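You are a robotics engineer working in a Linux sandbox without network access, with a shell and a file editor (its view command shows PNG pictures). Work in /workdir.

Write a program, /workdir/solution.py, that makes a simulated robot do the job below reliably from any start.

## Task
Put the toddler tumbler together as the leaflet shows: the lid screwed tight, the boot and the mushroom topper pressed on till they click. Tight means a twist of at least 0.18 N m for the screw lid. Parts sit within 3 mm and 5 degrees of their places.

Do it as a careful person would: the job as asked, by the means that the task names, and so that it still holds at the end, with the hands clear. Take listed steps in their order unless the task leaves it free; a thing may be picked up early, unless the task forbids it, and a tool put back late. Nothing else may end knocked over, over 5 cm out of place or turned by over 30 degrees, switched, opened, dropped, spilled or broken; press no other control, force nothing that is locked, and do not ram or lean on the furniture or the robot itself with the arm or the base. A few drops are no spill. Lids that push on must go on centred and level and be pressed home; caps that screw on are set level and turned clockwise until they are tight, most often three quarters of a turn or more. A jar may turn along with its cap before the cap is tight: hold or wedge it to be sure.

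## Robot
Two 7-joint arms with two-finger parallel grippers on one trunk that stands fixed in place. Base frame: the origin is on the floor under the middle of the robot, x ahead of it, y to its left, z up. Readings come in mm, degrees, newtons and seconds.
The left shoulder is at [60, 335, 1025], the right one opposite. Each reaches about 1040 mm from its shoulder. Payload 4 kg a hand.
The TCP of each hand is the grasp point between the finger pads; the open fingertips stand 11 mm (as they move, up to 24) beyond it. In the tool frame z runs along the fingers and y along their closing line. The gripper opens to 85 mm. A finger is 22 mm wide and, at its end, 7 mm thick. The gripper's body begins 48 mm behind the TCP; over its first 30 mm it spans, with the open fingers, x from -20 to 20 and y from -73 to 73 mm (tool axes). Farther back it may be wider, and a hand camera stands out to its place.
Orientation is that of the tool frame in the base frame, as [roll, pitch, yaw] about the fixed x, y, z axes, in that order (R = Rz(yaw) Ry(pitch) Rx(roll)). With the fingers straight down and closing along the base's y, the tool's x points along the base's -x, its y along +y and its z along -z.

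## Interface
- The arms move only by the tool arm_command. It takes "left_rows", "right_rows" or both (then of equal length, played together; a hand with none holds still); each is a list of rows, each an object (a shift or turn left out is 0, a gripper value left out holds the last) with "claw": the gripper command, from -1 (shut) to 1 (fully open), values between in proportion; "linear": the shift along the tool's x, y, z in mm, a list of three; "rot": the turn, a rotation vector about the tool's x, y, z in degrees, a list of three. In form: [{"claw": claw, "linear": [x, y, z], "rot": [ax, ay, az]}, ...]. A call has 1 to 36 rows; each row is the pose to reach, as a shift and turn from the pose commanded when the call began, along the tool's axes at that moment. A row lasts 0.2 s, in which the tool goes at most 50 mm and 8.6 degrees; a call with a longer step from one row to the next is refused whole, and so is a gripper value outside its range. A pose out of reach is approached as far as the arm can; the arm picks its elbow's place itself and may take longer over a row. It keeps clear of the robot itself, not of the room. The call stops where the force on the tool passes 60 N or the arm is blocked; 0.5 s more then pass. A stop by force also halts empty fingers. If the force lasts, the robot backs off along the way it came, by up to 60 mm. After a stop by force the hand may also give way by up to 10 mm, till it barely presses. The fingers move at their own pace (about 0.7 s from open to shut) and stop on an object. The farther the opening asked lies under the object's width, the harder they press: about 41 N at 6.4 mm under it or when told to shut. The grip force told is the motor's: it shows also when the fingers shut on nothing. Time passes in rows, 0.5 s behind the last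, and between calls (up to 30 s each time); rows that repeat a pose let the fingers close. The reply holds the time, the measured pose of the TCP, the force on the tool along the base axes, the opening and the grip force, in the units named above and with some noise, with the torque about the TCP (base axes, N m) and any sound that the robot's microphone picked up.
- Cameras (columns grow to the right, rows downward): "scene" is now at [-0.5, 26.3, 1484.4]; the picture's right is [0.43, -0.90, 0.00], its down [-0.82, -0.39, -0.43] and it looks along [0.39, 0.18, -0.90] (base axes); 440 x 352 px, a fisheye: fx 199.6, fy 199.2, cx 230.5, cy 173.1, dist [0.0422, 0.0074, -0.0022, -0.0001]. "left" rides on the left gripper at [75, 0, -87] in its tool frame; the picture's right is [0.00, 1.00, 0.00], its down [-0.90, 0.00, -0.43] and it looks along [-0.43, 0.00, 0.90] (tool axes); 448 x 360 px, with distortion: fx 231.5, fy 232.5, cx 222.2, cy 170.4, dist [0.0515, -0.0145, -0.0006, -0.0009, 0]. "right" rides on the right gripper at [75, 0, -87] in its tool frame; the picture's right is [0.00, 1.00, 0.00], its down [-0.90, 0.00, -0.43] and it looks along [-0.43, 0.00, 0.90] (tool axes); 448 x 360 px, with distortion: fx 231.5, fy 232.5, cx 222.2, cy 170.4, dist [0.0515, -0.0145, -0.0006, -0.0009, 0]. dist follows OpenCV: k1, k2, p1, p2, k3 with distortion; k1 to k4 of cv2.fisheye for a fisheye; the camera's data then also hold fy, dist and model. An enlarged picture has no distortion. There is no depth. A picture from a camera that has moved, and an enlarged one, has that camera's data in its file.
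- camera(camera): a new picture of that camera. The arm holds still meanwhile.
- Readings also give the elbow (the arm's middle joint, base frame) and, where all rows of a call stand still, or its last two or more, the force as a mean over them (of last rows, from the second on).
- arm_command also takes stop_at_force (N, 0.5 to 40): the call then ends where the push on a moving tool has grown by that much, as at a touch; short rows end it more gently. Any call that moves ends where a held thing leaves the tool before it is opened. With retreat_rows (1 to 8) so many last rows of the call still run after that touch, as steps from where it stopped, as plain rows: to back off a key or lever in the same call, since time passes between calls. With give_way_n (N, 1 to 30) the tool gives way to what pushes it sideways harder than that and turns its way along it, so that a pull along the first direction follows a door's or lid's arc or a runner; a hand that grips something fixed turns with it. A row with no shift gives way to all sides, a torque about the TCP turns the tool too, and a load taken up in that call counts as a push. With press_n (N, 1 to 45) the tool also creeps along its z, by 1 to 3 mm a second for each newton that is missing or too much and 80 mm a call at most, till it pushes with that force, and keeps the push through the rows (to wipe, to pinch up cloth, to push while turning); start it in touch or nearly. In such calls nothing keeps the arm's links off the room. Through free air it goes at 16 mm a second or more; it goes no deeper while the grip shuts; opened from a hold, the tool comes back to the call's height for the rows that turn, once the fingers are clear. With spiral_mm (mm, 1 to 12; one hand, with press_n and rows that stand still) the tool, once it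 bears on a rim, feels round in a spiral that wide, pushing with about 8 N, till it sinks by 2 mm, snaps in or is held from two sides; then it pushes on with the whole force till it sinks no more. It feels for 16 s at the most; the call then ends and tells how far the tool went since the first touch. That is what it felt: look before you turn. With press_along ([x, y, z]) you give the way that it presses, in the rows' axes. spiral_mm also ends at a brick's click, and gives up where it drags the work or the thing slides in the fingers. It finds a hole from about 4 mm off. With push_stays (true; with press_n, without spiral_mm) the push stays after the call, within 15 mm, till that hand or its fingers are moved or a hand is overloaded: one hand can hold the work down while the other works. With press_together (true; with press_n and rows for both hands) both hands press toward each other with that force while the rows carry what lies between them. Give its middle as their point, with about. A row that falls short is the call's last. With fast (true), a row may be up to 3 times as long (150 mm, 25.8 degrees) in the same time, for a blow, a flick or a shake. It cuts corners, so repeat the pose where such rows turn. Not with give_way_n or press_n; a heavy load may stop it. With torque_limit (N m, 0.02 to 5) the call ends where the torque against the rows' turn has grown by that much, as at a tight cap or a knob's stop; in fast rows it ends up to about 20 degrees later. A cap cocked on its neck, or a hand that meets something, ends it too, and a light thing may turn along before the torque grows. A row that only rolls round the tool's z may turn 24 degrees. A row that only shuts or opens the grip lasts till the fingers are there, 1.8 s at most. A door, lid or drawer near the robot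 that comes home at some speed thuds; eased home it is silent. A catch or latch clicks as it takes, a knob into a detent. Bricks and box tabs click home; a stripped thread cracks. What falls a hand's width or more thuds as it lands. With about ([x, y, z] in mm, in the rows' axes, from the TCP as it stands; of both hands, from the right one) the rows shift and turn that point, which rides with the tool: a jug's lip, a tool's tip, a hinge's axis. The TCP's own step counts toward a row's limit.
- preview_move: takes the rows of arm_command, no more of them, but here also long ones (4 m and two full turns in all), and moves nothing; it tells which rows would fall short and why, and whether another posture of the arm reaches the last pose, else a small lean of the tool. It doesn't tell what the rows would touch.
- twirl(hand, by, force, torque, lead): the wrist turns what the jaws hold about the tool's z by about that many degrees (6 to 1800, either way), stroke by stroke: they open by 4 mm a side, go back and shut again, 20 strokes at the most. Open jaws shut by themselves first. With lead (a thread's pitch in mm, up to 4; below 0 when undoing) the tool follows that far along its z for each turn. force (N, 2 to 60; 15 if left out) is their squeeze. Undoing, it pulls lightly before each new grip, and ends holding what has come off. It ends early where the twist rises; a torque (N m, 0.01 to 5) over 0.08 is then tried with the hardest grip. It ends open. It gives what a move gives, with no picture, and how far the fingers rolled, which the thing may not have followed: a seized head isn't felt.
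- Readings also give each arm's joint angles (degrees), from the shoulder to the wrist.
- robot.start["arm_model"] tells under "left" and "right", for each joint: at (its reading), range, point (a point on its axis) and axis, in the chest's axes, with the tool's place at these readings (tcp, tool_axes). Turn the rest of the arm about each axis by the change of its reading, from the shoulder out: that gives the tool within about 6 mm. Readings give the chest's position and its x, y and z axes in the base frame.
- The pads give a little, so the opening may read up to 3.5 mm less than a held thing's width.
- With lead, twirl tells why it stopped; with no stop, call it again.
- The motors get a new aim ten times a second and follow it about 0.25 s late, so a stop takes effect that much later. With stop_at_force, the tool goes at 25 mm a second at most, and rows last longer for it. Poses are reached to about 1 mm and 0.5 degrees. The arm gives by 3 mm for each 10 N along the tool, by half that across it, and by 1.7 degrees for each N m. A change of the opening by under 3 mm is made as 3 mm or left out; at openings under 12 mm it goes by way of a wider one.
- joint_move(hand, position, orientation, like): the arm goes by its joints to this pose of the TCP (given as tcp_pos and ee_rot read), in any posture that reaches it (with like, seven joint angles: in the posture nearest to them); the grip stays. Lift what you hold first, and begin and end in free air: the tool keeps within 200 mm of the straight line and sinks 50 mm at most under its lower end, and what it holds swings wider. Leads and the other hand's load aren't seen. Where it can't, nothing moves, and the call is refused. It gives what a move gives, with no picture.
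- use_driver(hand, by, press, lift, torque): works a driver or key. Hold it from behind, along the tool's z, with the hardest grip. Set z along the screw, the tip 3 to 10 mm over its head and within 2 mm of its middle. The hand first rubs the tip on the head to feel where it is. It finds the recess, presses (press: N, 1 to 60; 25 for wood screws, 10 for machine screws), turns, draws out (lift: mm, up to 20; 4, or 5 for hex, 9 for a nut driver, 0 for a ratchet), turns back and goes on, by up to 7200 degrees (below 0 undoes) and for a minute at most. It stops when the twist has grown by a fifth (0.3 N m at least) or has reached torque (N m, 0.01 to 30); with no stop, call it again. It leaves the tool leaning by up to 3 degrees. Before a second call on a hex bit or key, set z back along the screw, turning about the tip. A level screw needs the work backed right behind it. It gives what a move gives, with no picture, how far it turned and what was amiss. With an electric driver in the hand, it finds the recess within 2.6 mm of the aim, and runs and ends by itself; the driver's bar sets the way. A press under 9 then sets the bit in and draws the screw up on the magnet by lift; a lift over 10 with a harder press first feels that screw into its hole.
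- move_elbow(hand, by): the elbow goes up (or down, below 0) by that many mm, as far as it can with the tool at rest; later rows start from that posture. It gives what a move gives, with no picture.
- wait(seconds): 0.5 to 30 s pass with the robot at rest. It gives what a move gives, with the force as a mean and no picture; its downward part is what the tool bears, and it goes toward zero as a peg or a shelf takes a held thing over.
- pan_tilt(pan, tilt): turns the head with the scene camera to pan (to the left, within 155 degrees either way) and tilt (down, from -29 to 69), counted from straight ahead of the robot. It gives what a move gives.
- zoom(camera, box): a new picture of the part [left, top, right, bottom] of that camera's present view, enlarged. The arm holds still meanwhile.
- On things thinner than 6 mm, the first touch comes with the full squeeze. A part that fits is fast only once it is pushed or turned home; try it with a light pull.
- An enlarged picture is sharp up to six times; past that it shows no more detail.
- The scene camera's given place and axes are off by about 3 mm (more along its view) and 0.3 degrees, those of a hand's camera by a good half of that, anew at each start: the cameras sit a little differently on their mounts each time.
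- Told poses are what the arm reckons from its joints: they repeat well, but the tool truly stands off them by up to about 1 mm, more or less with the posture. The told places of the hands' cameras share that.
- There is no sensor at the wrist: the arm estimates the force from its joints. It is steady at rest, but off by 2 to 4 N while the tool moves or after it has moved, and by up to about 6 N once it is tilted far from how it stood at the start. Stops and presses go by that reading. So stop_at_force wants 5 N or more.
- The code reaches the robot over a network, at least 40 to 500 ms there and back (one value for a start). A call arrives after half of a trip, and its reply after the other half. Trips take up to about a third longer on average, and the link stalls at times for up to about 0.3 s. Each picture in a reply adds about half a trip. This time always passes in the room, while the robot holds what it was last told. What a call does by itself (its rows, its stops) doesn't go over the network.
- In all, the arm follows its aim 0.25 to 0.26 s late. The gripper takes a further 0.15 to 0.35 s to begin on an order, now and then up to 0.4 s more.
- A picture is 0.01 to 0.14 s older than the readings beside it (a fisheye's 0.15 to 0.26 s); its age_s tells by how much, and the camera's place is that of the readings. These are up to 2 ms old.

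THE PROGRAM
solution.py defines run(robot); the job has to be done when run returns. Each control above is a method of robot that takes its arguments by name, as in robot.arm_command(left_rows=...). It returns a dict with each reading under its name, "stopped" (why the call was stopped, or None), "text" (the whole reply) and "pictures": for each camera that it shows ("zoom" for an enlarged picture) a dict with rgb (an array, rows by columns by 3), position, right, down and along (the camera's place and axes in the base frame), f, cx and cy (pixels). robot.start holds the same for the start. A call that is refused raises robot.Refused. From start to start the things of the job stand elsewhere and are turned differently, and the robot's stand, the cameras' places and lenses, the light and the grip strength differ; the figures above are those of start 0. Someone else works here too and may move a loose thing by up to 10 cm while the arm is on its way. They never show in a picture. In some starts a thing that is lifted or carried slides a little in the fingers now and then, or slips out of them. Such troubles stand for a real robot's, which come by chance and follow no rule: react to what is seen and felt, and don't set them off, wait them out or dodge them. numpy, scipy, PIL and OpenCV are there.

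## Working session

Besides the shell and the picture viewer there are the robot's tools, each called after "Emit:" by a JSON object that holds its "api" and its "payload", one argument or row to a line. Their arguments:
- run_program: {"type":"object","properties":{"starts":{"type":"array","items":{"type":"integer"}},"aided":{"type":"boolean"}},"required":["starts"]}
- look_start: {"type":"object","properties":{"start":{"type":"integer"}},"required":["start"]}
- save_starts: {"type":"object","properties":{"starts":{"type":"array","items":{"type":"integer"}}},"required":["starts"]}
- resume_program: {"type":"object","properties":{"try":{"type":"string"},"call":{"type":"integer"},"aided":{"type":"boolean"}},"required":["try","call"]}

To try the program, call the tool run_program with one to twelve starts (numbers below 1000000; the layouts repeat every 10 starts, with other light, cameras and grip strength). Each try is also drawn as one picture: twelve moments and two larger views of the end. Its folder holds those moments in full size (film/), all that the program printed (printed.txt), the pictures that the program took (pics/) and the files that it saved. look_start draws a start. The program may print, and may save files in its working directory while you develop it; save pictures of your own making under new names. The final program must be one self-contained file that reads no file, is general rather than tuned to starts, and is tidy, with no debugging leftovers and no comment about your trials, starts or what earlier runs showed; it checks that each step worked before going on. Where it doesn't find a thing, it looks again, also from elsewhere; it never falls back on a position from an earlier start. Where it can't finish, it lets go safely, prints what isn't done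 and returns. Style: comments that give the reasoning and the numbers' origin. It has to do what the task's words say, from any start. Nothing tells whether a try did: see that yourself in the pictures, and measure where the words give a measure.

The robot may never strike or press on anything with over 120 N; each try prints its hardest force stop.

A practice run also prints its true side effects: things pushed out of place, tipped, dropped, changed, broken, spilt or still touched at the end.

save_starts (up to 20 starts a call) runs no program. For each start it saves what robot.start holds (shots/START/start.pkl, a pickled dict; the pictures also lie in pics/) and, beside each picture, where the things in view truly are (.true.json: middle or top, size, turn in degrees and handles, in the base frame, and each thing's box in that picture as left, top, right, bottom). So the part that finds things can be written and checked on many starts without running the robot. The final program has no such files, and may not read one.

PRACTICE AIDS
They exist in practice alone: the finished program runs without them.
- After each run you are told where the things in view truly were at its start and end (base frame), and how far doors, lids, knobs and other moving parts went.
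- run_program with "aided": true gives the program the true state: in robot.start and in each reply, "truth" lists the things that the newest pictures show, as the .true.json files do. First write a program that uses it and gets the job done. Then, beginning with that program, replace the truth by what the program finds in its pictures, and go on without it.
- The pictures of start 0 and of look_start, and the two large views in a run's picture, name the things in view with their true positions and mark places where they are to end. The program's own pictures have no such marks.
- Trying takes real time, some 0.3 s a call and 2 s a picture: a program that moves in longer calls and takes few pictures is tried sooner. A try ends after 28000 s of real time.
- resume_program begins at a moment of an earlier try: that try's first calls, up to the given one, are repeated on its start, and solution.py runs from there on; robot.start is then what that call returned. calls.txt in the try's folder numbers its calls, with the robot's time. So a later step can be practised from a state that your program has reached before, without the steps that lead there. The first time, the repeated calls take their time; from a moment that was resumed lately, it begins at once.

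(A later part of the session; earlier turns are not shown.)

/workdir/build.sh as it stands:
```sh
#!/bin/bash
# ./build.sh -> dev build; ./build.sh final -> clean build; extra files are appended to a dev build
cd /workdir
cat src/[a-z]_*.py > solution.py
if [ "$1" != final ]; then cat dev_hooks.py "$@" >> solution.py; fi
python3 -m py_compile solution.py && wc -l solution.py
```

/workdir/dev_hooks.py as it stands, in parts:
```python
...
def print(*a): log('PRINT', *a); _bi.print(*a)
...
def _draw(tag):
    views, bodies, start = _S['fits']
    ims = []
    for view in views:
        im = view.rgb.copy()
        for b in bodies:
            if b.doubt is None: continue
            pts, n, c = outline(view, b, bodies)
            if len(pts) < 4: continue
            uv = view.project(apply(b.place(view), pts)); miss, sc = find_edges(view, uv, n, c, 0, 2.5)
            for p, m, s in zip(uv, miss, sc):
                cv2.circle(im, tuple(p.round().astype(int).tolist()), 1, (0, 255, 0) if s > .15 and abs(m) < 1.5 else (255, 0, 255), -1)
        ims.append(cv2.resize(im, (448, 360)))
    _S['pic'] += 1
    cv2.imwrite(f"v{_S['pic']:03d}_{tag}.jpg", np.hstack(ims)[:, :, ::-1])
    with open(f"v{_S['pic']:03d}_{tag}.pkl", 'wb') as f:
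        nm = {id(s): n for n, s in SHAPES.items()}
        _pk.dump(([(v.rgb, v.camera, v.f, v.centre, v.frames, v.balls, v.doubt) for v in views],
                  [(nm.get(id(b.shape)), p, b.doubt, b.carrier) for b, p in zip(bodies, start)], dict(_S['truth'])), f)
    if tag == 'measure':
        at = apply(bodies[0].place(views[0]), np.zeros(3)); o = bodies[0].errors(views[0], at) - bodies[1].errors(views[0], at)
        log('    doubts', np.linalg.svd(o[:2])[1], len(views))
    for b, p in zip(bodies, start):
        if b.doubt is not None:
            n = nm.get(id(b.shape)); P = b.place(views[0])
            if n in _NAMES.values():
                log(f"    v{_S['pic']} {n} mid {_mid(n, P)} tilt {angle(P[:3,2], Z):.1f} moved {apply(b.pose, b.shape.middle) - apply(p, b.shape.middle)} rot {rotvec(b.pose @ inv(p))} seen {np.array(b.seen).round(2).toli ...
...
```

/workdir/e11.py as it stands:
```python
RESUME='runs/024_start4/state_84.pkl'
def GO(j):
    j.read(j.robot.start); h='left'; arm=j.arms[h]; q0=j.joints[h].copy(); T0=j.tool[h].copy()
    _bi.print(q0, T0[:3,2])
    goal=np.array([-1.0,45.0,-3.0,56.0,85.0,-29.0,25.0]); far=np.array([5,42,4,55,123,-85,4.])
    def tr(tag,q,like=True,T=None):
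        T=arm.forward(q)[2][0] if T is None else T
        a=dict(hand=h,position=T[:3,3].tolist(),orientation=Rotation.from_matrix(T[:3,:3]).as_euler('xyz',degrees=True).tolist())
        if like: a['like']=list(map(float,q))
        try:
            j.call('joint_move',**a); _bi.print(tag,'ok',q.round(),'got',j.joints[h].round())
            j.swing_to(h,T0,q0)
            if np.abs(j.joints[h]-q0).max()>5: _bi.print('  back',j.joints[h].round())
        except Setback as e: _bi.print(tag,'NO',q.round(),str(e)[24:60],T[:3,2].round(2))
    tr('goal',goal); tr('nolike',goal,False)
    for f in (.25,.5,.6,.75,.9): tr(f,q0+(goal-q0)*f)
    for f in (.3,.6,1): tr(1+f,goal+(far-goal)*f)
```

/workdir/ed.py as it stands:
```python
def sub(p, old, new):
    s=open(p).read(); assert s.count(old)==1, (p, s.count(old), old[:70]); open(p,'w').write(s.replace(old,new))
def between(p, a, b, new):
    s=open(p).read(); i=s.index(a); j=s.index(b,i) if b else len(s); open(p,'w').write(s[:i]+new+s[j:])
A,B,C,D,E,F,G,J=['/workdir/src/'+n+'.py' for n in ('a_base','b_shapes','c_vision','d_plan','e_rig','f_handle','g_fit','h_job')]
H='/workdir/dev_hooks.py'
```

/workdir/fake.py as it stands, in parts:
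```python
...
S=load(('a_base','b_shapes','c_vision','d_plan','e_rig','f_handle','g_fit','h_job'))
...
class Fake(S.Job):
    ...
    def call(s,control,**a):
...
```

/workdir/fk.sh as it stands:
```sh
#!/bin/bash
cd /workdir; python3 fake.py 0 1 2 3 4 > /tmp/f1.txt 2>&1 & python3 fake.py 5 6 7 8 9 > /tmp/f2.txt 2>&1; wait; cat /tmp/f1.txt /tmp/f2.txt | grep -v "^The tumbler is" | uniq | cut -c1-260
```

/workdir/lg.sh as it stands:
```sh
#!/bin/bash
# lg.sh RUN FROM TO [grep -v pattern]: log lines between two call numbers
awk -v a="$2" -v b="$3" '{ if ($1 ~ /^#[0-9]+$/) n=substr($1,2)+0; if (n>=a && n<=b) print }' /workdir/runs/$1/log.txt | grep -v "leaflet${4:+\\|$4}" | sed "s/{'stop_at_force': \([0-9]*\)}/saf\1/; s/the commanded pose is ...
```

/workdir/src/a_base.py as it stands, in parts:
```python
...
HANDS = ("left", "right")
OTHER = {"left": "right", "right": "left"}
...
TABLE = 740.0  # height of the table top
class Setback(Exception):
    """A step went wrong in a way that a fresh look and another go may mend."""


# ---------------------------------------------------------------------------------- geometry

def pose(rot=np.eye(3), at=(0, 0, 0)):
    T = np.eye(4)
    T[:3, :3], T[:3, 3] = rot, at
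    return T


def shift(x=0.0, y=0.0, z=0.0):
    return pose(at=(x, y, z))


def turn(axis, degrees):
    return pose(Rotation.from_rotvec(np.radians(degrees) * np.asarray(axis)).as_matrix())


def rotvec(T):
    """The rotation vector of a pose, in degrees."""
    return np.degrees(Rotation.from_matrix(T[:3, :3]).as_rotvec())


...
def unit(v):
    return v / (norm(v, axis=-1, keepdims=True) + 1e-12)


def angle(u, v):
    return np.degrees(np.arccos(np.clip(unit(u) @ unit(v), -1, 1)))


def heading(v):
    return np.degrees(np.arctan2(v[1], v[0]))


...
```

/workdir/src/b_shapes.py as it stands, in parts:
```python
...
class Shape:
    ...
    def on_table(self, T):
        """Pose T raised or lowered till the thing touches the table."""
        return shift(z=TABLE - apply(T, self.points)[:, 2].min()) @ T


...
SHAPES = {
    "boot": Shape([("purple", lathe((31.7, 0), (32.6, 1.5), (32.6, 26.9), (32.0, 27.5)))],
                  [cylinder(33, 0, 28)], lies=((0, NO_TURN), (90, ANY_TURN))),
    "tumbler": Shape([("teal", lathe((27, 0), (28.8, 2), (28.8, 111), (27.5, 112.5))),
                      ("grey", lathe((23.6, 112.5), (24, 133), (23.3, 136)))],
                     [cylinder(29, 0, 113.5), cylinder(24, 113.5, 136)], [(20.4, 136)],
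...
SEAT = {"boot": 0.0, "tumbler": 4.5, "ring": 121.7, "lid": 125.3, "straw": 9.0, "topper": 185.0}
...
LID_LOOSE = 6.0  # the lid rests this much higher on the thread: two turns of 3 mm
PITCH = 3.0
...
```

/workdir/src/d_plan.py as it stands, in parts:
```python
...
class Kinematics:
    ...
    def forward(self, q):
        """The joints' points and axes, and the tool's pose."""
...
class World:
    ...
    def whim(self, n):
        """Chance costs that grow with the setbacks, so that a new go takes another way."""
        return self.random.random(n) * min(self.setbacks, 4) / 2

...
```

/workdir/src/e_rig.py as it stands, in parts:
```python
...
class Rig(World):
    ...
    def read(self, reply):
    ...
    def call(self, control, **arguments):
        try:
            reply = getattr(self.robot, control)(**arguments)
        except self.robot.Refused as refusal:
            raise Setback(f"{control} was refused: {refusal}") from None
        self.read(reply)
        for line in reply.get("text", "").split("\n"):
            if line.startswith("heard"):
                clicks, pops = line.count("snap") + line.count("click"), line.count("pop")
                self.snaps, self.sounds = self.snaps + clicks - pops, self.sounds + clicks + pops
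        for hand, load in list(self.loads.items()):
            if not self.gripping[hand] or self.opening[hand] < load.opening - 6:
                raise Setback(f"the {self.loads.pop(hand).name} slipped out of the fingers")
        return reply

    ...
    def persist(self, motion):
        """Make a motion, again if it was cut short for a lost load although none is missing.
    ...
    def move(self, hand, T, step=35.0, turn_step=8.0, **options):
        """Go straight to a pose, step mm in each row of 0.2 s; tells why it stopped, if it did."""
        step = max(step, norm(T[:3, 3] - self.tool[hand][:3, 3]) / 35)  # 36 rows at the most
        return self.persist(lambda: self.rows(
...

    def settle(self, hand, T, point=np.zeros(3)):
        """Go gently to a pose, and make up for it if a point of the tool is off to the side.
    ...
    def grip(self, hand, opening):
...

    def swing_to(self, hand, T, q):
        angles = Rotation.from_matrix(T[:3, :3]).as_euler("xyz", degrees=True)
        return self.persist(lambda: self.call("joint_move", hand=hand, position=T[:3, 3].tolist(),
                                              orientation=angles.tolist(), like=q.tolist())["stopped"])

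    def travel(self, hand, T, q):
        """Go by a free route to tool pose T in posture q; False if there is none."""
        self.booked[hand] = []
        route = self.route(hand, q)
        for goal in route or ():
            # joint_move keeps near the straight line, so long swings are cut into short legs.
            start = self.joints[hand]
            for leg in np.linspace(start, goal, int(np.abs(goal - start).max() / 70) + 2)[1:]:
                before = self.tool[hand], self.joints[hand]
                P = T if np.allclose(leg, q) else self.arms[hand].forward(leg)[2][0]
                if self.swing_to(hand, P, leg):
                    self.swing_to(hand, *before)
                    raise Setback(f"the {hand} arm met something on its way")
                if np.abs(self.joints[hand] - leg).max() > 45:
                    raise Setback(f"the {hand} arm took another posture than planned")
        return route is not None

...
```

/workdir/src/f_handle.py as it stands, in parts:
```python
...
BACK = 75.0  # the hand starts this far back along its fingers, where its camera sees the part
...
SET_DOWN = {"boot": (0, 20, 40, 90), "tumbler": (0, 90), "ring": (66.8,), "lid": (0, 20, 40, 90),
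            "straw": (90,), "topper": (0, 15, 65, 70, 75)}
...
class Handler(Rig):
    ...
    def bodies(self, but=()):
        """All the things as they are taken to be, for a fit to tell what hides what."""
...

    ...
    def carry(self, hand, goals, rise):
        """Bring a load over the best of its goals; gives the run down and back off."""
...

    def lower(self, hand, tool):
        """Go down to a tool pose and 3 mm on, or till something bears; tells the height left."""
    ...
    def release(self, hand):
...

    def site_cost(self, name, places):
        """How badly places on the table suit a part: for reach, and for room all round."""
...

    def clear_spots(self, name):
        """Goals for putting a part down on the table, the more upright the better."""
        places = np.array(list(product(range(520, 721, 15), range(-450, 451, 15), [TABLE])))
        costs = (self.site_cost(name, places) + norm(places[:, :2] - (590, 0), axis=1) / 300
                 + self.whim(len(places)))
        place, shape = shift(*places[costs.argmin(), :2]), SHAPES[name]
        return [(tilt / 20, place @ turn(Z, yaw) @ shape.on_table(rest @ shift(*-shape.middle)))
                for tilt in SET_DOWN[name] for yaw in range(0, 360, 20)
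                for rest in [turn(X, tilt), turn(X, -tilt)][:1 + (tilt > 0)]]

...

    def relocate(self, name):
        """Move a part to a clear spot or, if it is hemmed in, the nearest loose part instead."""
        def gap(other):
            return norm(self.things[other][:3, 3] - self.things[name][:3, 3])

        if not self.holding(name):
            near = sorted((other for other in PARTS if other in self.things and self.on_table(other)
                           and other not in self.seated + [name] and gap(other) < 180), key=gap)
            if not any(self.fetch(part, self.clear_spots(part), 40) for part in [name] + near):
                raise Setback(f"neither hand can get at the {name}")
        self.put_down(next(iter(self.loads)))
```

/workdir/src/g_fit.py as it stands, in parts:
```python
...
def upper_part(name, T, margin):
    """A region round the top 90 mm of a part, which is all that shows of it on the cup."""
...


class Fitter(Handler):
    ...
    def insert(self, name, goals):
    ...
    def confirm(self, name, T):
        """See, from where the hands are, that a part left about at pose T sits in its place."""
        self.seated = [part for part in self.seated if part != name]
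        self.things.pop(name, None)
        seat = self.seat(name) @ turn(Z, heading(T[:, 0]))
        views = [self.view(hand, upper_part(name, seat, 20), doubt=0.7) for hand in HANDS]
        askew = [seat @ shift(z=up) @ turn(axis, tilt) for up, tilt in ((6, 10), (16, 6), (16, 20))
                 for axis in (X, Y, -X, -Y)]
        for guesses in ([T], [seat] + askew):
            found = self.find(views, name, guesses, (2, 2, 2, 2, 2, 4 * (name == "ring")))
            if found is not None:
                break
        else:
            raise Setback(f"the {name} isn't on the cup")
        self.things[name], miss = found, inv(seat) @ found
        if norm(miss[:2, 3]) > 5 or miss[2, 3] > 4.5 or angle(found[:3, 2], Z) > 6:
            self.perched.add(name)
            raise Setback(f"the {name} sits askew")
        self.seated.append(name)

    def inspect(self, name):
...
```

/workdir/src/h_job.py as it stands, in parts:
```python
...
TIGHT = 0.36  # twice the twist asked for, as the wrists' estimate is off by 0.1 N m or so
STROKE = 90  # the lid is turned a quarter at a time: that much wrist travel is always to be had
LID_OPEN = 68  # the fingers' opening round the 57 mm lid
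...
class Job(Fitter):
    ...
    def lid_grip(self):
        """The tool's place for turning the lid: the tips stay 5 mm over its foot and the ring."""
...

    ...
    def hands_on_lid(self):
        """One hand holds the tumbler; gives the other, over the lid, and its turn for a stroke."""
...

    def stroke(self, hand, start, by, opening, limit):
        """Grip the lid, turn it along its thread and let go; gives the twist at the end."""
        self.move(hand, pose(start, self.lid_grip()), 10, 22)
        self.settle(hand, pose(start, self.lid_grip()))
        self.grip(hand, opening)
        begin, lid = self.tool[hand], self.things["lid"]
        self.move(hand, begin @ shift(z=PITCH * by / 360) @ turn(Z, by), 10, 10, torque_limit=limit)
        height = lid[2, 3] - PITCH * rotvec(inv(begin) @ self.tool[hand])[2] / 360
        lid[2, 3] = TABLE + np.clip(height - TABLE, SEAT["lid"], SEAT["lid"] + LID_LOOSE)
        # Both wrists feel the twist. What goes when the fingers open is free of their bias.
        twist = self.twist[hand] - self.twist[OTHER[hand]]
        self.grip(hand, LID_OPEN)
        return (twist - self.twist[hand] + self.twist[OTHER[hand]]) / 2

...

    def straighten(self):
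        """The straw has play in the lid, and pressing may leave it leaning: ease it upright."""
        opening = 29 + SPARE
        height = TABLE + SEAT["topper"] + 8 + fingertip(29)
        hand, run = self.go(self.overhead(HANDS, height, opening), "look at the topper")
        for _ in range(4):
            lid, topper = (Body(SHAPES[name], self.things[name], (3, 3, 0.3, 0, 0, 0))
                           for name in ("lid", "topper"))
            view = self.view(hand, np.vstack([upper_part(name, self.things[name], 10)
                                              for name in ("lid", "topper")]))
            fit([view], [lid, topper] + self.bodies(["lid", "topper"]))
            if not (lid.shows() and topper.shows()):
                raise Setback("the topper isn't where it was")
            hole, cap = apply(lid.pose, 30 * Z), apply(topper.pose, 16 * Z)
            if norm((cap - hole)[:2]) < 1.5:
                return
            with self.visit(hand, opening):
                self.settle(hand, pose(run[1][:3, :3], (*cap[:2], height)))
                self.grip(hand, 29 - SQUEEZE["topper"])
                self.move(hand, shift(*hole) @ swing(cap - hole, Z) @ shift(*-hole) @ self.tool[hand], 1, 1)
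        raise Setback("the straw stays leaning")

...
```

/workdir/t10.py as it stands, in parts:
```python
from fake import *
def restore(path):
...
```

Emit:
{"api": "resume_program", "payload": {
  "try": "024_start4",
  "call": 85,
  "aided": true
}}

```text
start 4: the program ran to its end; ended at 170 s after 13 calls; force stops 0; side effects: tc collar is still touched; picture: runs/025_start4/film.png
truly, at the start (base frame, mm): silicone boot middle [643.0, 6.0, 754.0], turned 7.0 degrees; handle ring middle [597.0, 313.0, 757.0], turned 111.0 degrees; drinking straw middle [715.0, -118.0, 840.0], turned -60.0 degrees; toddler tumbler middle [612.0, 161.0, 769.0], turned -64.0 degrees; screw lid middle [617.0, -146.0, 757.0], turned -109.0 degrees; mushroom topper middle [754.0, 27.0, 753.0], turned 85.0 degrees; wooden stand middle [586.0, 308.0, 784.0], turned -117.0 degrees; straw holder middle [715.0, -118.0, 763.0], turned -60.0 degrees
truly, at the end (base frame, mm): silicone boot middle [597.0, 1.0, 754.0], turned 17.0 degrees; handle ring middle [932.0, 403.0, 1008.0], turned 104.0 degrees; drinking straw middle [715.0, -118.0, 840.0], turned -60.0 degrees; toddler tumbler middle [597.0, 1.0, 812.0], turned -122.0 degrees; screw lid middle [617.0, -146.0, 757.0], turned -109.0 degrees; mushroom topper middle [754.0, 27.0, 753.0], turned 85.0 degrees; leaflet middle [942.0, 74.0, 873.0], turned -85.0 degrees; wooden stand middle [582.0, 307.0, 784.0], turned -116.0 degrees
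[ -7.   47.5 -10.1  57.8  46.2  27.1  46.6] [ 0.78  0.26 -0.57]
goal NO [ -1.  45.  -3.  56.  85. -29.  25.] it found no way there; nothing moved [ 0.86 -0.5  -0.11]
nolike NO [ -1.  45.  -3.  56.  85. -29.  25.] it found no way there; nothing moved [ 0.86 -0.5  -0.11]
0.25 ok [-6. 47. -8. 57. 56. 13. 41.] got [-5. 47. -8. 57. 56. 13. 41.]
0.5 ok [-4. 46. -7. 57. 66. -1. 36.] got [-4. 46. -7. 57. 61. -1. 41.]
0.6 ok [-3. 46. -6. 57. 69. -7. 34.] got [-4. 46. -8. 56. 70. -5. 35.]
0.75 NO [ -2.  46.  -5.  56.  75. -15.  30.] it found no way there; nothing moved [ 0.95 -0.27 -0.12]
0.9 NO [ -2.  45.  -4.  56.  81. -23.  27.] it found no way there; nothing moved [ 0.9  -0.41 -0.1 ]
1.3 NO [  1.  44.  -1.  56.  96. -46.  19.] it found no way there; nothing moved [ 0.65 -0.73 -0.19]
1.6 NO [  3.  43.   1.  55. 108. -63.  12.] it found no way there; nothing moved [ 0.39 -0.85 -0.35]
2 NO [  5.  42.   4.  55. 123. -85.   4.] it found no way there; nothing moved [-0.01 -0.81 -0.59]
```

```bash
cd /workdir && python3 - <<'EOF'
s=open('e11.py').read()
i=s.index("    tr('goal',goal)")
s=s[:i]+'''    g=q0+(goal-q0)*.75
    def v(q,**k):
        q=q.copy()
        for n,d in k.items(): q[int(n[1])-1]+=d
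        return q
    for tag,q in dict(A=v(g,j4=20),B=v(g,j2=-20,j4=20),B2=v(g,j2=-35,j4=35),C=v(q0,j6=-27,j4=-8),C2=v(q0,j6=-27,j4=-8,j2=-6),D=v(q0,j5=45),E=v(g,j2=6),E2=v(g,j4=8),F=v(g,j1=-30),G=v(g,j1=25),H=v(q0,j2=-25),I=v(q0,j2=-32),J=v(g,j7=60),K=v(g,j7=-90)).items():
        T=arm.forward(q)[2][0]; tr(f"{tag} {T[:3,3].round()} {T[2,2]:.2f}",q)
'''
s=s.replace("_bi.print(tag,'ok',q.round(),'got',j.joints[h].round())","_bi.print(tag,'ok')").replace("_bi.print(tag,'NO',q.round(),str(e)[24:60],T[:3,2].round(2))","_bi.print(tag,'NO')")
open('e11.py','w').write(s)
EOF
./build.sh e11.py
```

```text
2066 solution.py
```

Emit:
{"api": "resume_program", "payload": {
  "try": "024_start4",
  "call": 85,
  "aided": true
}}

```text
start 4: the program ran to its end; ended at 181 s after 19 calls; force stops 0; side effects: tc collar is still touched; picture: runs/026_start4/film.png
truly, at the start (base frame, mm): silicone boot middle [643.0, 6.0, 754.0], turned 7.0 degrees; handle ring middle [597.0, 313.0, 757.0], turned 111.0 degrees; drinking straw middle [715.0, -118.0, 840.0], turned -60.0 degrees; toddler tumbler middle [612.0, 161.0, 769.0], turned -64.0 degrees; screw lid middle [617.0, -146.0, 757.0], turned -109.0 degrees; mushroom topper middle [754.0, 27.0, 753.0], turned 85.0 degrees; wooden stand middle [586.0, 308.0, 784.0], turned -117.0 degrees; straw holder middle [715.0, -118.0, 763.0], turned -60.0 degrees
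truly, at the end (base frame, mm): silicone boot middle [597.0, 1.0, 754.0], turned 17.0 degrees; handle ring middle [932.0, 403.0, 1008.0], turned 104.0 degrees; toddler tumbler middle [597.0, 1.0, 812.0], turned -122.0 degrees; screw lid middle [617.0, -146.0, 757.0], turned -109.0 degrees; leaflet middle [942.0, 74.0, 873.0], turned -85.0 degrees; wooden stand middle [582.0, 307.0, 784.0], turned -116.0 degrees
[ -7.   47.5 -10.1  57.8  46.2  27.1  46.6] [ 0.78  0.26 -0.57]
A [ 889.  238. 1017.] -0.44 NO
B [ 842.  236. 1299.] -0.13 NO
B2 [ 737.  230. 1331.] -0.13 NO
C [ 986.  358. 1236.] -0.12 ok
C2 [ 959.  355. 1332.] -0.02 ok
D [ 937.  488. 1145.] -0.28 ok
E [ 978.  250. 1122.] -0.22 NO
E2 [ 942.  244. 1134.] -0.25 NO
F [ 882.  711. 1217.] -0.12 NO
G [ 844. -125. 1217.] -0.12 NO
H [ 820.  425. 1414.] -0.18 ok
I [ 767.  419. 1504.] -0.06 ok
J [ 963.  249. 1217.] -0.12 NO
K [ 963.  249. 1217.] -0.12 NO
```

```bash
cd /workdir && python3 - <<'EOF'
s=open('e11.py').read()
i=s.index("    for tag,q in dict(")
s=s[:i]+'''    def many(d):
        for tag,q in d.items():
            T=arm.forward(q)[2][0]; tr(f"{tag} {q[4:6].round()} {T[:3,3].round()} {T[2,2]:.2f}",q)
    q1=v(q0,j4=25)
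    many(dict(a=v(q1,j6=-42),b=v(q1,j6=-60),c=v(q1,j5=29,j6=-22),d=v(q1,j5=29,j6=-35),e=v(q1,j5=29,j6=-42),f=v(q1,j5=-40,j6=-42),g=v(q1,j5=44,j6=-70)))
    for f in (.5,.6,.75,.9,1):
        q=q0+(goal-q0)*f
        try: j.swing_to(h,arm.forward(q)[2][0],q); _bi.print('step',f,j.joints[h].round())
        except Setback: _bi.print('step',f,'NO')
    try: j.swing_to(h,T0,q0); _bi.print('back',j.joints[h].round())
    except Setback: _bi.print('back NO')
    j.loads={}; j.grip(h,26); j.call('wait',seconds=1)
    many(dict(empty=goal,empty2=g))
'''
open('e11.py','w').write(s)
EOF
./build.sh e11.py
```

```text
2077 solution.py
```

Emit:
{"api": "resume_program", "payload": {
  "try": "024_start4",
  "call": 85,
  "aided": true
}}

```text
start 4: the program ran to its end; ended at 208 s after 24 calls; force stops 0; side effects: none; picture: runs/027_start4/film.png
truly, at the start (base frame, mm): silicone boot middle [643.0, 6.0, 754.0], turned 7.0 degrees; handle ring middle [597.0, 313.0, 757.0], turned 111.0 degrees; drinking straw middle [715.0, -118.0, 840.0], turned -60.0 degrees; toddler tumbler middle [612.0, 161.0, 769.0], turned -64.0 degrees; screw lid middle [617.0, -146.0, 757.0], turned -109.0 degrees; mushroom topper middle [754.0, 27.0, 753.0], turned 85.0 degrees; wooden stand middle [586.0, 308.0, 784.0], turned -117.0 degrees; straw holder middle [715.0, -118.0, 763.0], turned -60.0 degrees
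truly, at the end (base frame, mm): silicone boot middle [597.0, 1.0, 754.0], turned 17.0 degrees; handle ring middle [1017.0, 480.0, 710.0], turned 4.0 degrees; toddler tumbler middle [597.0, 1.0, 812.0], turned -122.0 degrees; screw lid middle [617.0, -146.0, 757.0], turned -109.0 degrees; leaflet middle [942.0, 73.0, 873.0], turned -85.0 degrees; wooden stand middle [582.0, 307.0, 784.0], turned -116.0 degrees
[ -7.   47.5 -10.1  57.8  46.2  27.1  46.6] [ 0.78  0.26 -0.57]
a [ 46. -15.] [873. 265. 970.] -0.45 ok
b [ 46. -33.] [ 882.  211. 1050.] -0.20 ok
c [75.  5.] [840. 341. 906.] -0.66 ok
d [75. -8.] [850. 276. 929.] -0.59 ok
e [ 75. -15.] [851. 242. 946.] -0.53 NO
f [  6. -15.] [888. 316. 982.] -0.42 ok
g [ 90. -43.] [782. 114. 993.] -0.38 NO
step 0.5 [-4. 46. -6. 57. 60. -1. 41.]
step 0.6 [-3. 46. -6. 57. 70. -7. 32.]
step 0.75 [ -2.  46.  -5.  56.  77. -15.  29.]
step 0.9 [ -1.  45.  -4.  56.  81. -23.  28.]
step 1 [ -1.  45.  -4.  56.  85. -28.  26.]
back NO
empty [ 85. -29.] [ 931.  169. 1230.] -0.11 ok
empty2 [ 75. -15.] [ 963.  249. 1217.] -0.12 ok
```

```bash
cd /workdir && cat > t11.py <<'EOF'
from t10 import *
j=restore('runs/024_start4/state_84.pkl'); arm=j.arms['left']
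q0=np.array([-7,47.5,-10.1,57.8,46.2,27.1,46.6]); goal=np.array([-1.0,45.0,-3.0,56.0,85.0,-29.0,25.0]); g=q0+(goal-q0)*.75
def v(q,**k):
    q=q.copy()
    for n,d in k.items(): q[int(n[1])-1]+=d
    return q
q1=v(q0,j4=25)
ok=dict(f6=q0+(goal-q0)*.6,C=v(q0,j6=-27,j4=-8),C2=v(q0,j6=-27,j4=-8,j2=-6),D=v(q0,j5=45),I=v(q0,j2=-32),a=v(q1,j6=-42),b=v(q1,j6=-60),c=v(q1,j5=29,j6=-22),d=v(q1,j5=29,j6=-35),f=v(q1,j5=-40,j6=-42))
no=dict(g=g,A=v(g,j4=20),B2=v(g,j2=-35,j4=35),E=v(g,j2=6),F=v(g,j1=-30),J=v(g,j7=60),K=v(g,j7=-90),e=v(q1,j5=29,j6=-42),g2=v(q1,j5=44,j6=-70))
def show(tag,a,b):
    T=arm.forward(np.linspace(a,b,30))[2]; G=T[:,2,:3]; P=T[:,:3,3]
    u=S.unit(P[-1]-P[0]); dev=S.norm(np.cross(P-P[0],u),axis=1).max()
    print(f"{tag:6s} grav {S.angle(G[0],G[-1]):.0f} rot {S.norm(S.rotvec(S.inv(T[0])@T[-1])):.0f} zturn {S.angle(T[0,:3,2],T[-1,:3,2]):.0f} dev {dev:.0f} len {S.norm(P[-1]-P[0]):.0f} dy {P[-1,1]-P[0,1]:.0f} overz {T[:,2,2].max()-max(T[0,2,2],T[-1,2,2]):.2f} bulge {max(S.angle(G[0],x)+S.angle(x,G[-1]) for x in G)-S.angle(G[0],G[-1]):.1f}")
show('ok 1st',np.array([-13,50.6,-17.5,59.3,9.4,83.1,67]),q0)
for t,q in ok.items(): show('ok '+t,q0,q)
for t,q in no.items(): show('NO '+t,q0,q)
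EOF
python3 t11.py
```

```text
ok 1st grav 67 rot 68 zturn 67 dev 62 len 346 dy 72 overz 0.00 bulge 0.2
ok f6  grav 25 rot 37 zturn 35 dev 25 len 208 dy -139 overz 0.00 bulge 0.2
ok C   grav 29 rot 33 zturn 33 dev 14 len 212 dy -78 overz 0.00 bulge 0.1
ok C2  grav 35 rot 38 zturn 38 dev 19 len 293 dy -82 overz 0.00 bulge 0.2
ok D   grav 43 rot 45 zturn 20 dev 11 len 108 dy 52 overz 0.00 bulge 0.1
ok I   grav 32 rot 32 zturn 32 dev 33 len 473 dy -18 overz 0.00 bulge 0.0
ok a   grav 16 rot 30 zturn 30 dev 18 len 195 dy -172 overz 0.00 bulge 0.0
ok b   grav 29 rot 46 zturn 46 dev 32 len 228 dy -226 overz 0.00 bulge 0.0
ok c   grav 19 rot 37 zturn 16 dev 12 len 190 dy -95 overz 0.00 bulge 1.1
ok d   grav 11 rot 42 zturn 27 dev 19 len 212 dy -160 overz 0.03 bulge 2.0
ok f   grav 44 rot 44 zturn 23 dev 12 len 142 dy -121 overz 0.00 bulge 0.1
NO g   grav 28 rot 46 zturn 42 dev 38 len 254 dy -188 overz 0.00 bulge 0.6
NO A   grav 9 rot 38 zturn 33 dev 28 len 203 dy -198 overz 0.01 bulge 2.3
NO B2  grav 28 rot 47 zturn 42 dev 56 len 388 dy -207 overz 0.00 bulge 0.5
NO E   grav 22 rot 42 zturn 38 dev 37 len 210 dy -187 overz 0.00 bulge 0.3
NO F   grav 28 rot 29 zturn 28 dev 31 len 321 dy 275 overz 0.00 bulge 0.6
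NO J   grav 66 rot 88 zturn 42 dev 38 len 254 dy -188 overz 0.00 bulge 2.2
NO K   grav 81 rot 81 zturn 42 dev 38 len 254 dy -188 overz 0.00 bulge 2.3
NO e   grav 8 rot 46 zturn 34 dev 25 len 230 dy -194 overz 0.02 bulge 2.3
NO g2  grav 14 rot 76 zturn 62 dev 69 len 353 dy -323 overz 0.00 bulge 4.1
```

```bash
cd /workdir && for r in 024_start9 024_start0; do echo $r; grep -n "TWIST\|>confirm\|lid mid\|PRINT\|heard\|>take" runs/$r/log.txt | sed 's/^[0-9]*: *//' | awk '/TWIST/{printf "%s ",$2; next}{print}' | tail -13 | sed 's/moved.*seen/seen/' | cut -c1-200; done;  W=200 ./lg.sh 024_start0 935 975 "claw68\|saf10\|x1 p\|x5 p\|TWIST" | head -24
```

```text
024_start9
>take lid t=1582.8 #926
v59 lid mid [613.71   3.72 886.67] tilt 0.4 seen [[425.68, 0.96]] TRUE [613.0, 4.0, 887.0] tilt 0 yaw -22.0
v60 lid mid [617.95   1.83 938.02] tilt 0.5 seen [[340.2, 0.86], [268.17, 0.85]] TRUE [618.0, 2.0, 939.0] tilt 1 yaw 9.0
v61 lid mid [613.74   3.84 909.07] tilt 0.1 seen [[336.81, 0.82], [279.76, 0.81]] TRUE [614.0, 4.0, 909.0] tilt 1 yaw 9.0
>confirm lid t=1614.5 #945
v62 lid mid [615.17   3.28 885.88] tilt 0.5 seen [[392.21, 0.93], [456.94, 0.96]] TRUE [615.0, 3.0, 887.0] tilt 0 yaw 8.0
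v64 lid mid [616.69   4.79 885.92] tilt 0.5 seen [[480.7, 0.93]] TRUE [617.0, 3.0, 887.0] tilt 0 yaw 8.0
0.08 -0.01 0.03 0.02 0.01 -0.04 0.05 0.15 -0.01 -0.01 -0.02 -0.34 -0.48 -0.57 -0.69 -0.05 >confirm lid t=1764.5 #1041
v65 lid mid [619.65   3.9  880.67] tilt 0.1 seen [[483.83, 0.87], [252.88, 0.94]] TRUE [619.0, 3.0, 881.0] tilt 0 yaw 0.0
PRINT Setback: the lid sits askew.
v66 lid mid [619.45   4.53 880.59] tilt 0.3 seen [[0, 0]] TRUE [619.0, 3.0, 881.0] tilt 0 yaw 0.0
>take lid t=1784.7 #1053
v67 lid mid [619.9    4.01 880.38] tilt 0.6 seen [[485.52, 0.96]] TRUE [619.0, 3.0, 881.0] tilt 0 yaw 0.0
024_start0
v50 lid mid [590.73  45.23 886.65] tilt 0.3 seen [[342.82, 0.89]] TRUE [592.0, 46.0, 887.0] tilt 0 yaw 35.0
v51 lid mid [594.88  46.46 937.65] tilt 0.4 seen [[205.22, 0.86], [125.44, 0.87]] TRUE [596.0, 47.0, 939.0] tilt 0 yaw 26.0
v52 lid mid [591.06  44.94 908.69] tilt 1.0 seen [[219.12, 0.85], [169.22, 0.88]] TRUE [592.0, 46.0, 909.0] tilt 1 yaw 26.0
>confirm lid t=1303.4 #786
v53 lid mid [591.03  45.78 887.06] tilt 0.4 seen [[344.83, 0.96], [362.47, 0.97]] TRUE [592.0, 47.0, 887.0] tilt 0 yaw 26.0
v55 lid mid [592.74  45.99 886.93] tilt 0.4 seen [[484.18, 0.95]] TRUE [591.0, 47.0, 887.0] tilt 0 yaw 25.0
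0.04 -0.11 0.07 0.06 -0.05 0.04 0.01 0.0 -0.21 -0.03 -0.52 -0.37 -0.32 -0.31 -0.26 -0.35 >confirm lid t=1466.8 #886
v56 lid mid [591.18  47.38 880.36] tilt 0.2 seen [[256.22, 0.89], [480.25, 0.96]] TRUE [590.0, 48.0, 881.0] tilt 0 yaw 12.0
v58 lid mid [592.    46.52 880.44] tilt 0.2 seen [[481.3, 0.93]] TRUE [591.0, 47.0, 881.0] tilt 0 yaw 20.0
-0.85 -0.85 -0.97 -0.85 -0.06 -0.04 0.02 -0.15 -0.12 -0.02 PRINT Setback: the lid didn't screw down.
v59 lid mid [590.72  46.22 887.22] tilt 0.7 seen [[0, 0]] TRUE [592.0, 45.0, 885.0] tilt 0 yaw 143.0
>take lid t=1628.6 #974
v60 lid mid [590.82  44.5  885.14] tilt 0.4 seen [[431.99, 0.93]] TRUE [592.0, 45.0, 885.0] tilt 0 yaw 143.0
#935 1559.6 arm_c r x1 saf10 p[592.2,46.3,892.6] F[-0.4,0.2,-1.0] T0.25/-0.1 op68.8/0.1 
#936 1561.5 arm_c r claw0 p[592.4,46.2,893.1] F[-0.8,-0.6,-1.6] T0.22/-0.02 op56.7/39.5 
#937 1563.8 arm_c r x9 {'torque_limit': 2.0} p[591.4,45.9,894.1] F[-3.9,-1.6,0.5] T0.12/-0.17 op56.7/40.1 
#939 1568.1 arm_c r x5 p[593.6,46.9,893.2] F[-0.8,-0.2,-0.6] T0.19/-0.3 op68.8/0.0 
#940 1568.9 arm_c r x1 saf10 p[592.0,47.1,894.1] F[-0.6,-0.4,-1.0] T0.2/-0.29 op68.8/0.0 
#941 1570.6 arm_c r claw0 p[592.3,46.5,894.5] F[1.2,-0.7,-0.5] T0.21/-0.26 op56.7/40.1 
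#942 1573.0 arm_c r x9 {'torque_limit': 2.0} p[590.8,46.7,895.5] F[-3.5,-1.8,-0.3] T0.11/-0.15 op56.7/40.7 
#944 1577.2 arm_c r x5 p[593.4,46.5,894.2] F[0.5,1.1,-1.6] T0.13/-0.09 op68.8/0.0 
#945 1577.9 arm_c r x1 saf10 p[592.7,47.0,894.3] F[0.7,1.0,-1.7] T0.08/-0.1 op68.8/0.0 
#946 1578.7 arm_c r x1 saf10 p[592.6,47.0,894.3] F[0.7,0.9,-1.1] T0.1/-0.09 op68.8/0.1 
#947 1579.5 arm_c r x1 saf10 p[591.3,47.0,894.6] F[0.6,1.0,-1.0] T0.07/-0.08 op68.8/0.1 
#948 1581.2 arm_c r claw0 p[592.3,46.5,895.4] F[0.6,0.7,0.9] T0.09/-0.09 op56.7/40.7 
#949 1583.5 arm_c r x9 {'torque_limit': 2.0} p[590.6,46.2,896.2] F[-5.2,-0.9,2.4] T0.14/0.1 op56.7/40.3 
#951 1587.7 arm_c r x5 p[594.0,47.4,894.8] F[-0.1,0.3,-1.5] T0.11/-0.14 op68.8/0.0 
#952 1588.5 arm_c r x1 saf10 p[592.2,46.3,894.8] F[0.3,0.3,-1.5] T0.1/-0.13 op68.8/0.1 
#953 1590.4 arm_c r claw0 p[592.1,46.0,895.2] F[2.8,1.1,-1.8] T0.1/-0.07 op56.7/40.6 
#954 1592.8 arm_c r x9 {'torque_limit': 2.0} p[590.7,45.8,895.9] F[-4.2,-0.8,0.1] T0.05/0.15 op56.7/40.5 
#956 1596.1 arm_c r x5 p[591.8,47.4,895.9] F[-0.6,0.7,-1.1] T0.22/-0.04 op68.8/0.0 
#957 1596.9 arm_c r x1 saf10 p[591.7,46.1,896.0] F[-0.9,0.2,-1.0] T0.22/0.0 op68.8/0.0 
#958 1598.6 arm_c r claw0 p[592.1,45.6,896.1] F[-0.9,0.5,-0.7] T0.19/-0.04 op56.7/40.4 
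#959 1601.0 arm_c r x9 {'torque_limit': 2.0} p[591.2,45.8,896.8] F[-2.6,-1.5,-0.8] T0.17/0.14 op56.7/40.2 
#961 1603.1 arm_c r x2 p[590.4,47.9,934.8] F[-0.8,-0.4,-1.3] T0.13/0.19 op68.8/0.0 
#962 1604.3 arm_c l claw70 p[588.7,53.2,822.0] F[1.4,-2.0,0.9] T0.18/0.12 op70.7/0.0 
#963 1605.8 arm_c l x4 p[568.5,122.0,836.9] F[5.4,-2.4,0.6] T-0.54/0.13 op70.7/0.0 
```

```bash
cd /workdir && python3 - <<'EOF'
import sys; sys.path.insert(0,'/workdir')
from ed import *
sub(A,'''    """A step went wrong in a way that a fresh look and another go may mend."""
''','''    """A step went wrong in a way that a fresh look and another go may mend."""


class Refusal(Setback):
    """The robot has refused a call, and nothing has moved."""
''')
sub(E,'raise Setback(f"{control} was refused: {refusal}") from None','raise Refusal(f"{control} was refused: {refusal}") from None')
between(E,'    def swing_to(','    def travel(','''    def swing_to(self, hand, T, q, halvings=3):
        """A joint move. With a load, the robot takes the wrist past straight only in short ones."""
        goal = {"position": T[:3, 3].tolist(), "like": q.tolist(),
                "orientation": Rotation.from_matrix(T[:3, :3]).as_euler("xyz", degrees=True).tolist()}
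        try:
            return self.persist(lambda: self.call("joint_move", hand=hand, **goal)["stopped"])
        except Refusal:
            if not halvings:
                raise
        half = (self.joints[hand] + q) / 2
        return (self.swing_to(hand, self.arms[hand].forward(half)[2][0], half, halvings - 1)
                or self.swing_to(hand, T, q, halvings - 1))

''')
between(F,'    def clear_spots(','    def relocate(','''    def clear_spots(self, name, hands=HANDS):
        """Goals for putting a part down within each hand's reach, the more upright the better."""
        places = np.array(list(product(range(520, 721, 15), range(-450, 451, 15), [TABLE])))
        costs = (self.site_cost(name, places) + norm(places[:, :2] - (590, 0), axis=1) / 300
                 + self.whim(len(places)))
        best = {(costs + np.maximum(norm(places[:, :2] - self.arms[hand].shoulder[:2], axis=1) - 660, 0)
                 / 20).argmin() for hand in hands}
        shape = SHAPES[name]
        rests = [(tilt, shape.on_table(turn(X, side * tilt) @ shift(*-shape.middle)))
                 for tilt in SET_DOWN[name] for side in ((1, -1) if tilt else (1,))]
        return [(costs[i] + tilt / 20, shift(*places[i, :2]) @ turn(Z, yaw) @ rest)
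                for i, (tilt, rest), yaw in product(best, rests, range(0, 360, 20))]

    def put_down(self, hand):
        self.lower(hand, self.carry(hand, self.clear_spots(self.loads[hand].name, [hand]), 40)[1])
        self.release(hand)

''')
sub(G,'''        self.things[name], miss = found, inv(seat) @ found
        if norm(miss[:2, 3]) > 5 or miss[2, 3] > 4.5 or angle(found[:3, 2], Z) > 6:
            self.perched.add(name)
            raise Setback(f"the {name} sits askew")
        self.seated.append(name)
''','''        self.things[name] = found
        # A part that has missed its seat rides 10 mm or more too high, or is tilted.
        if (found - seat)[2, 3] > 4.5 or angle(found[:3, 2], Z) > 6:
            self.perched.add(name)
            raise Setback(f"the {name} sits askew")
        self.seated.append(name)
        if name not in ("straw", "topper"):  # these may lean; the others mark the cup's axis
            axis = upper_part(name, found, 0).mean(0) if name == "tumbler" else found[:3, 3]
            for part in self.seated:
                upright = turn(Z, heading(self.things[part][:, 0]))
                self.things[part] = shift(*axis[:2], self.things[part][2, 3]) @ upright
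''')
between(J,'    def stroke(','    def straighten(','''    def stroke(self, hand, start, by, opening):
        """Grip the lid, turn it along its thread and let go; gives the twist at the end.

        The pads slipping is what limits the twist. A stop by torque would spring back, against
        the thread.
        """
        self.move(hand, pose(start, self.lid_grip()), 10, 22)
        self.settle(hand, pose(start, self.lid_grip()))
        self.grip(hand, opening)
        lid = self.things["lid"]
        height = np.clip(lid[2, 3] - TABLE - PITCH * by / 360, SEAT["lid"], SEAT["lid"] + LID_LOOSE)
        sink, lid[2, 3] = lid[2, 3] - TABLE - height, TABLE + height
        self.move(hand, self.tool[hand] @ shift(z=sink) @ turn(Z, by), 10, 10)
        # Both wrists feel the twist. What goes when the fingers open is free of their bias.
        twist = self.twist[hand] - self.twist[OTHER[hand]]
        self.grip(hand, LID_OPEN)
        return (twist - self.twist[hand] + self.twist[OTHER[hand]]) / 2

    def tighten(self):
        """Turn the lid till two strokes running end tight: twice the thread's two turns at most."""
        with self.hands_on_lid() as (hand, start):
            # Asked 5.5 mm under the lid's width, the pads slip at about 0.5 N m, which does no
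            # harm. If they slip too early, they get a firmer grip.
            twist, opening = 0, 51.5
            for _ in range(16):
                last, twist = twist, self.stroke(hand, start, 25 if twist > TIGHT else STROKE, opening)
                if min(last, twist) > TIGHT:
                    return True
                opening -= 0.7 * (TIGHT / 2 < twist < TIGHT)
        return False

    def unscrew(self):
        """Undo the lid by more than the thread's two turns; strokes that slip don't count."""
        with self.hands_on_lid() as (hand, start):
            free = 0
            for _ in range(20):
                free += self.stroke(hand, start @ turn(Z, STROKE)[:3, :3], -STROKE, 0) > -TIGHT
                if free == 10:
                    self.perched.add(self.seated.pop())
                    return

    def screw(self):
        tight = self.tighten()
        self.confirm("lid", self.things["lid"])
        if self.things["lid"][2, 3] > TABLE + SEAT["lid"] + 3:
            self.unscrew()
            raise Setback("the lid has jammed or missed its thread")
        if not tight:
            raise Setback("the lid isn't tight yet")

''')
sub(H,"    if tag == 'measure':","    if tag == 'measure' and len(bodies) > 1 and bodies[1].pivot is not None:")
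EOF
./build.sh && ./fk.sh | cut -c1-60,150-260
```

```text
2077 solution.py
0 boot l -20 r24 o18 2s | tumb l 65 r15 o18 1s | ring l -40 s 73 cup [580.  30.] 15
1 tumb l 65 r53 o18 1s | ring l -40 x43 r17 o18 1s | lid l -
2 tumb l 65 r60 o18 1s | ring l 90 x64 r60 o18 1s | lid r -2
3 tumb l 65 r8 o18 1s | ring l -40 x-44 r60 o18 2s | lid l -
4 boot r -20 r28 o18 2s | tumb r -65 r60 o18 1s | ring l -55s 66 cup [595.  -0.] 17
5 tumb l -65 r16 o18 0s | ring l -25 x-44 r60 o18 2s | lid l1
6 tumb r 80 r34 o18 0s | ring l -40 x-44 r44 o18 2s | lid l 
7 tumb r 65 r19 o18 1s | ring l -40 x-44 r60 o18 2s | lid l 
8 tumb l 80 r17 o18 0s | ring l -25 x-44 r58 o18 2s | lid l 
Setback: the tumbler had to be laid down afresh.
9 tumbler NOPLAN | tumb r 95 r23 o18 2s | tumb r 80 r55 o18 20 r60 o18 1s legs 68 cup [624.   2.] 21
```

Emit:
{"api": "run_program", "payload": {
  "starts": [9,4,6,0],
  "aided": true
}}

```text
start 9: the program ran to its end; ended at 553 s after 316 calls; force stops 0; side effects: none; picture: runs/028_start9/film.png
truly, at the start (base frame, mm): silicone boot middle [624.0, 2.0, 754.0], turned 113.0 degrees; handle ring middle [609.0, 245.0, 757.0], turned 128.0 degrees; drinking straw middle [724.0, -126.0, 840.0], turned -117.0 degrees; toddler tumbler middle [764.0, 0.0, 769.0], turned -42.0 degrees; screw lid middle [580.0, -160.0, 757.0], turned -13.0 degrees; mushroom topper middle [632.0, 125.0, 753.0], turned 124.0 degrees; straw holder middle [724.0, -125.0, 763.0], turned -117.0 degrees
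truly, at the end (base frame, mm): silicone boot middle [625.0, 3.0, 754.0], turned 112.0 degrees; handle ring middle [625.0, 3.0, 826.0], turned -174.0 degrees; drinking straw middle [625.0, 4.0, 842.0], turned -108.0 degrees; toddler tumbler middle [625.0, 3.0, 812.0], turned -98.0 degrees; screw lid middle [625.0, 3.0, 881.0], turned -10.0 degrees; mushroom topper middle [625.0, 3.0, 938.0], turned 114.0 degrees
Setback: the tumbler had to be laid down afresh.
The tumbler is put together.

start 4: the program ran to its end; ended at 530 s after 296 calls; force stops 0; side effects: none; picture: runs/028_start4/film.png
truly, at the start (base frame, mm): silicone boot middle [643.0, 6.0, 754.0], turned 7.0 degrees; handle ring middle [597.0, 313.0, 757.0], turned 111.0 degrees; drinking straw middle [715.0, -118.0, 840.0], turned -60.0 degrees; toddler tumbler middle [612.0, 161.0, 769.0], turned -64.0 degrees; screw lid middle [617.0, -146.0, 757.0], turned -109.0 degrees; mushroom topper middle [754.0, 27.0, 753.0], turned 85.0 degrees; wooden stand middle [586.0, 308.0, 784.0], turned -117.0 degrees; straw holder middle [715.0, -118.0, 763.0], turned -60.0 degrees
truly, at the end (base frame, mm): silicone boot middle [597.0, 2.0, 754.0], turned 16.0 degrees; handle ring middle [596.0, 2.0, 826.0], turned -1.0 degrees; drinking straw middle [597.0, 1.0, 842.0], turned -40.0 degrees; toddler tumbler middle [597.0, 2.0, 812.0], turned -122.0 degrees; screw lid middle [597.0, 2.0, 881.0], turned -83.0 degrees; mushroom topper middle [597.0, 2.0, 938.0], turned 74.0 degrees; wooden stand middle [583.0, 307.0, 784.0], turned -117.0 degrees
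The tumbler is put together.

start 6: the program ran to its end; ended at 563 s after 295 calls; force stops 0; side effects: none; picture: runs/028_start6/film.png
truly, at the start (base frame, mm): silicone boot middle [600.0, 43.0, 754.0], turned 97.0 degrees; handle ring middle [647.0, 340.0, 757.0], turned -169.0 degrees; drinking straw middle [626.0, -154.0, 840.0], turned -89.0 degrees; toddler tumbler middle [688.0, -57.0, 769.0], turned 4.0 degrees; screw lid middle [838.0, 174.0, 757.0], turned 3.0 degrees; mushroom topper middle [680.0, 222.0, 753.0], turned -131.0 degrees; straw holder middle [626.0, -154.0, 763.0], turned -89.0 degrees; wooden stand middle [597.0, 434.0, 784.0], turned -113.0 degrees
truly, at the end (base frame, mm): silicone boot middle [600.0, 43.0, 754.0], turned 97.0 degrees; handle ring middle [600.0, 43.0, 826.0], turned 162.0 degrees; drinking straw middle [600.0, 42.0, 842.0], turned -65.0 degrees; toddler tumbler middle [600.0, 43.0, 812.0], turned -149.0 degrees; screw lid middle [600.0, 43.0, 881.0], turned -37.0 degrees; mushroom topper middle [600.0, 42.0, 938.0], turned -161.0 degrees; wooden stand middle [597.0, 434.0, 784.0], turned -113.0 degrees
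Setback: the tumbler slipped out of the fingers.
Setback: the tumbler is no longer where it was.
The tumbler is put together.

start 0: the program ran to its end; ended at 534 s after 300 calls; force stops 0; side effects: none; picture: runs/028_start0/film.png
truly, at the start (base frame, mm): silicone boot middle [676.0, 23.0, 754.0], turned 41.0 degrees; handle ring middle [707.0, 514.0, 757.0], turned -19.0 degrees; drinking straw middle [634.0, -86.0, 840.0], turned -112.0 degrees; toddler tumbler middle [669.0, 337.0, 769.0], turned 132.0 degrees; screw lid middle [658.0, 125.0, 757.0], turned -112.0 degrees; mushroom topper middle [763.0, 92.0, 753.0], turned -12.0 degrees; straw holder middle [634.0, -86.0, 763.0], turned -112.0 degrees; wooden stand middle [636.0, 433.0, 784.0], turned -61.0 degrees
truly, at the end (base frame, mm): silicone boot middle [583.0, 29.0, 754.0], turned 31.0 degrees; handle ring middle [582.0, 29.0, 826.0], turned 18.0 degrees; drinking straw middle [582.0, 29.0, 842.0], turned -112.0 degrees; toddler tumbler middle [583.0, 29.0, 812.0], turned 134.0 degrees; screw lid middle [583.0, 29.0, 881.0], turned -125.0 degrees; mushroom topper middle [582.0, 29.0, 938.0], turned -42.0 degrees; wooden stand middle [636.0, 433.0, 784.0], turned -61.0 degrees
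The tumbler is put together.
```

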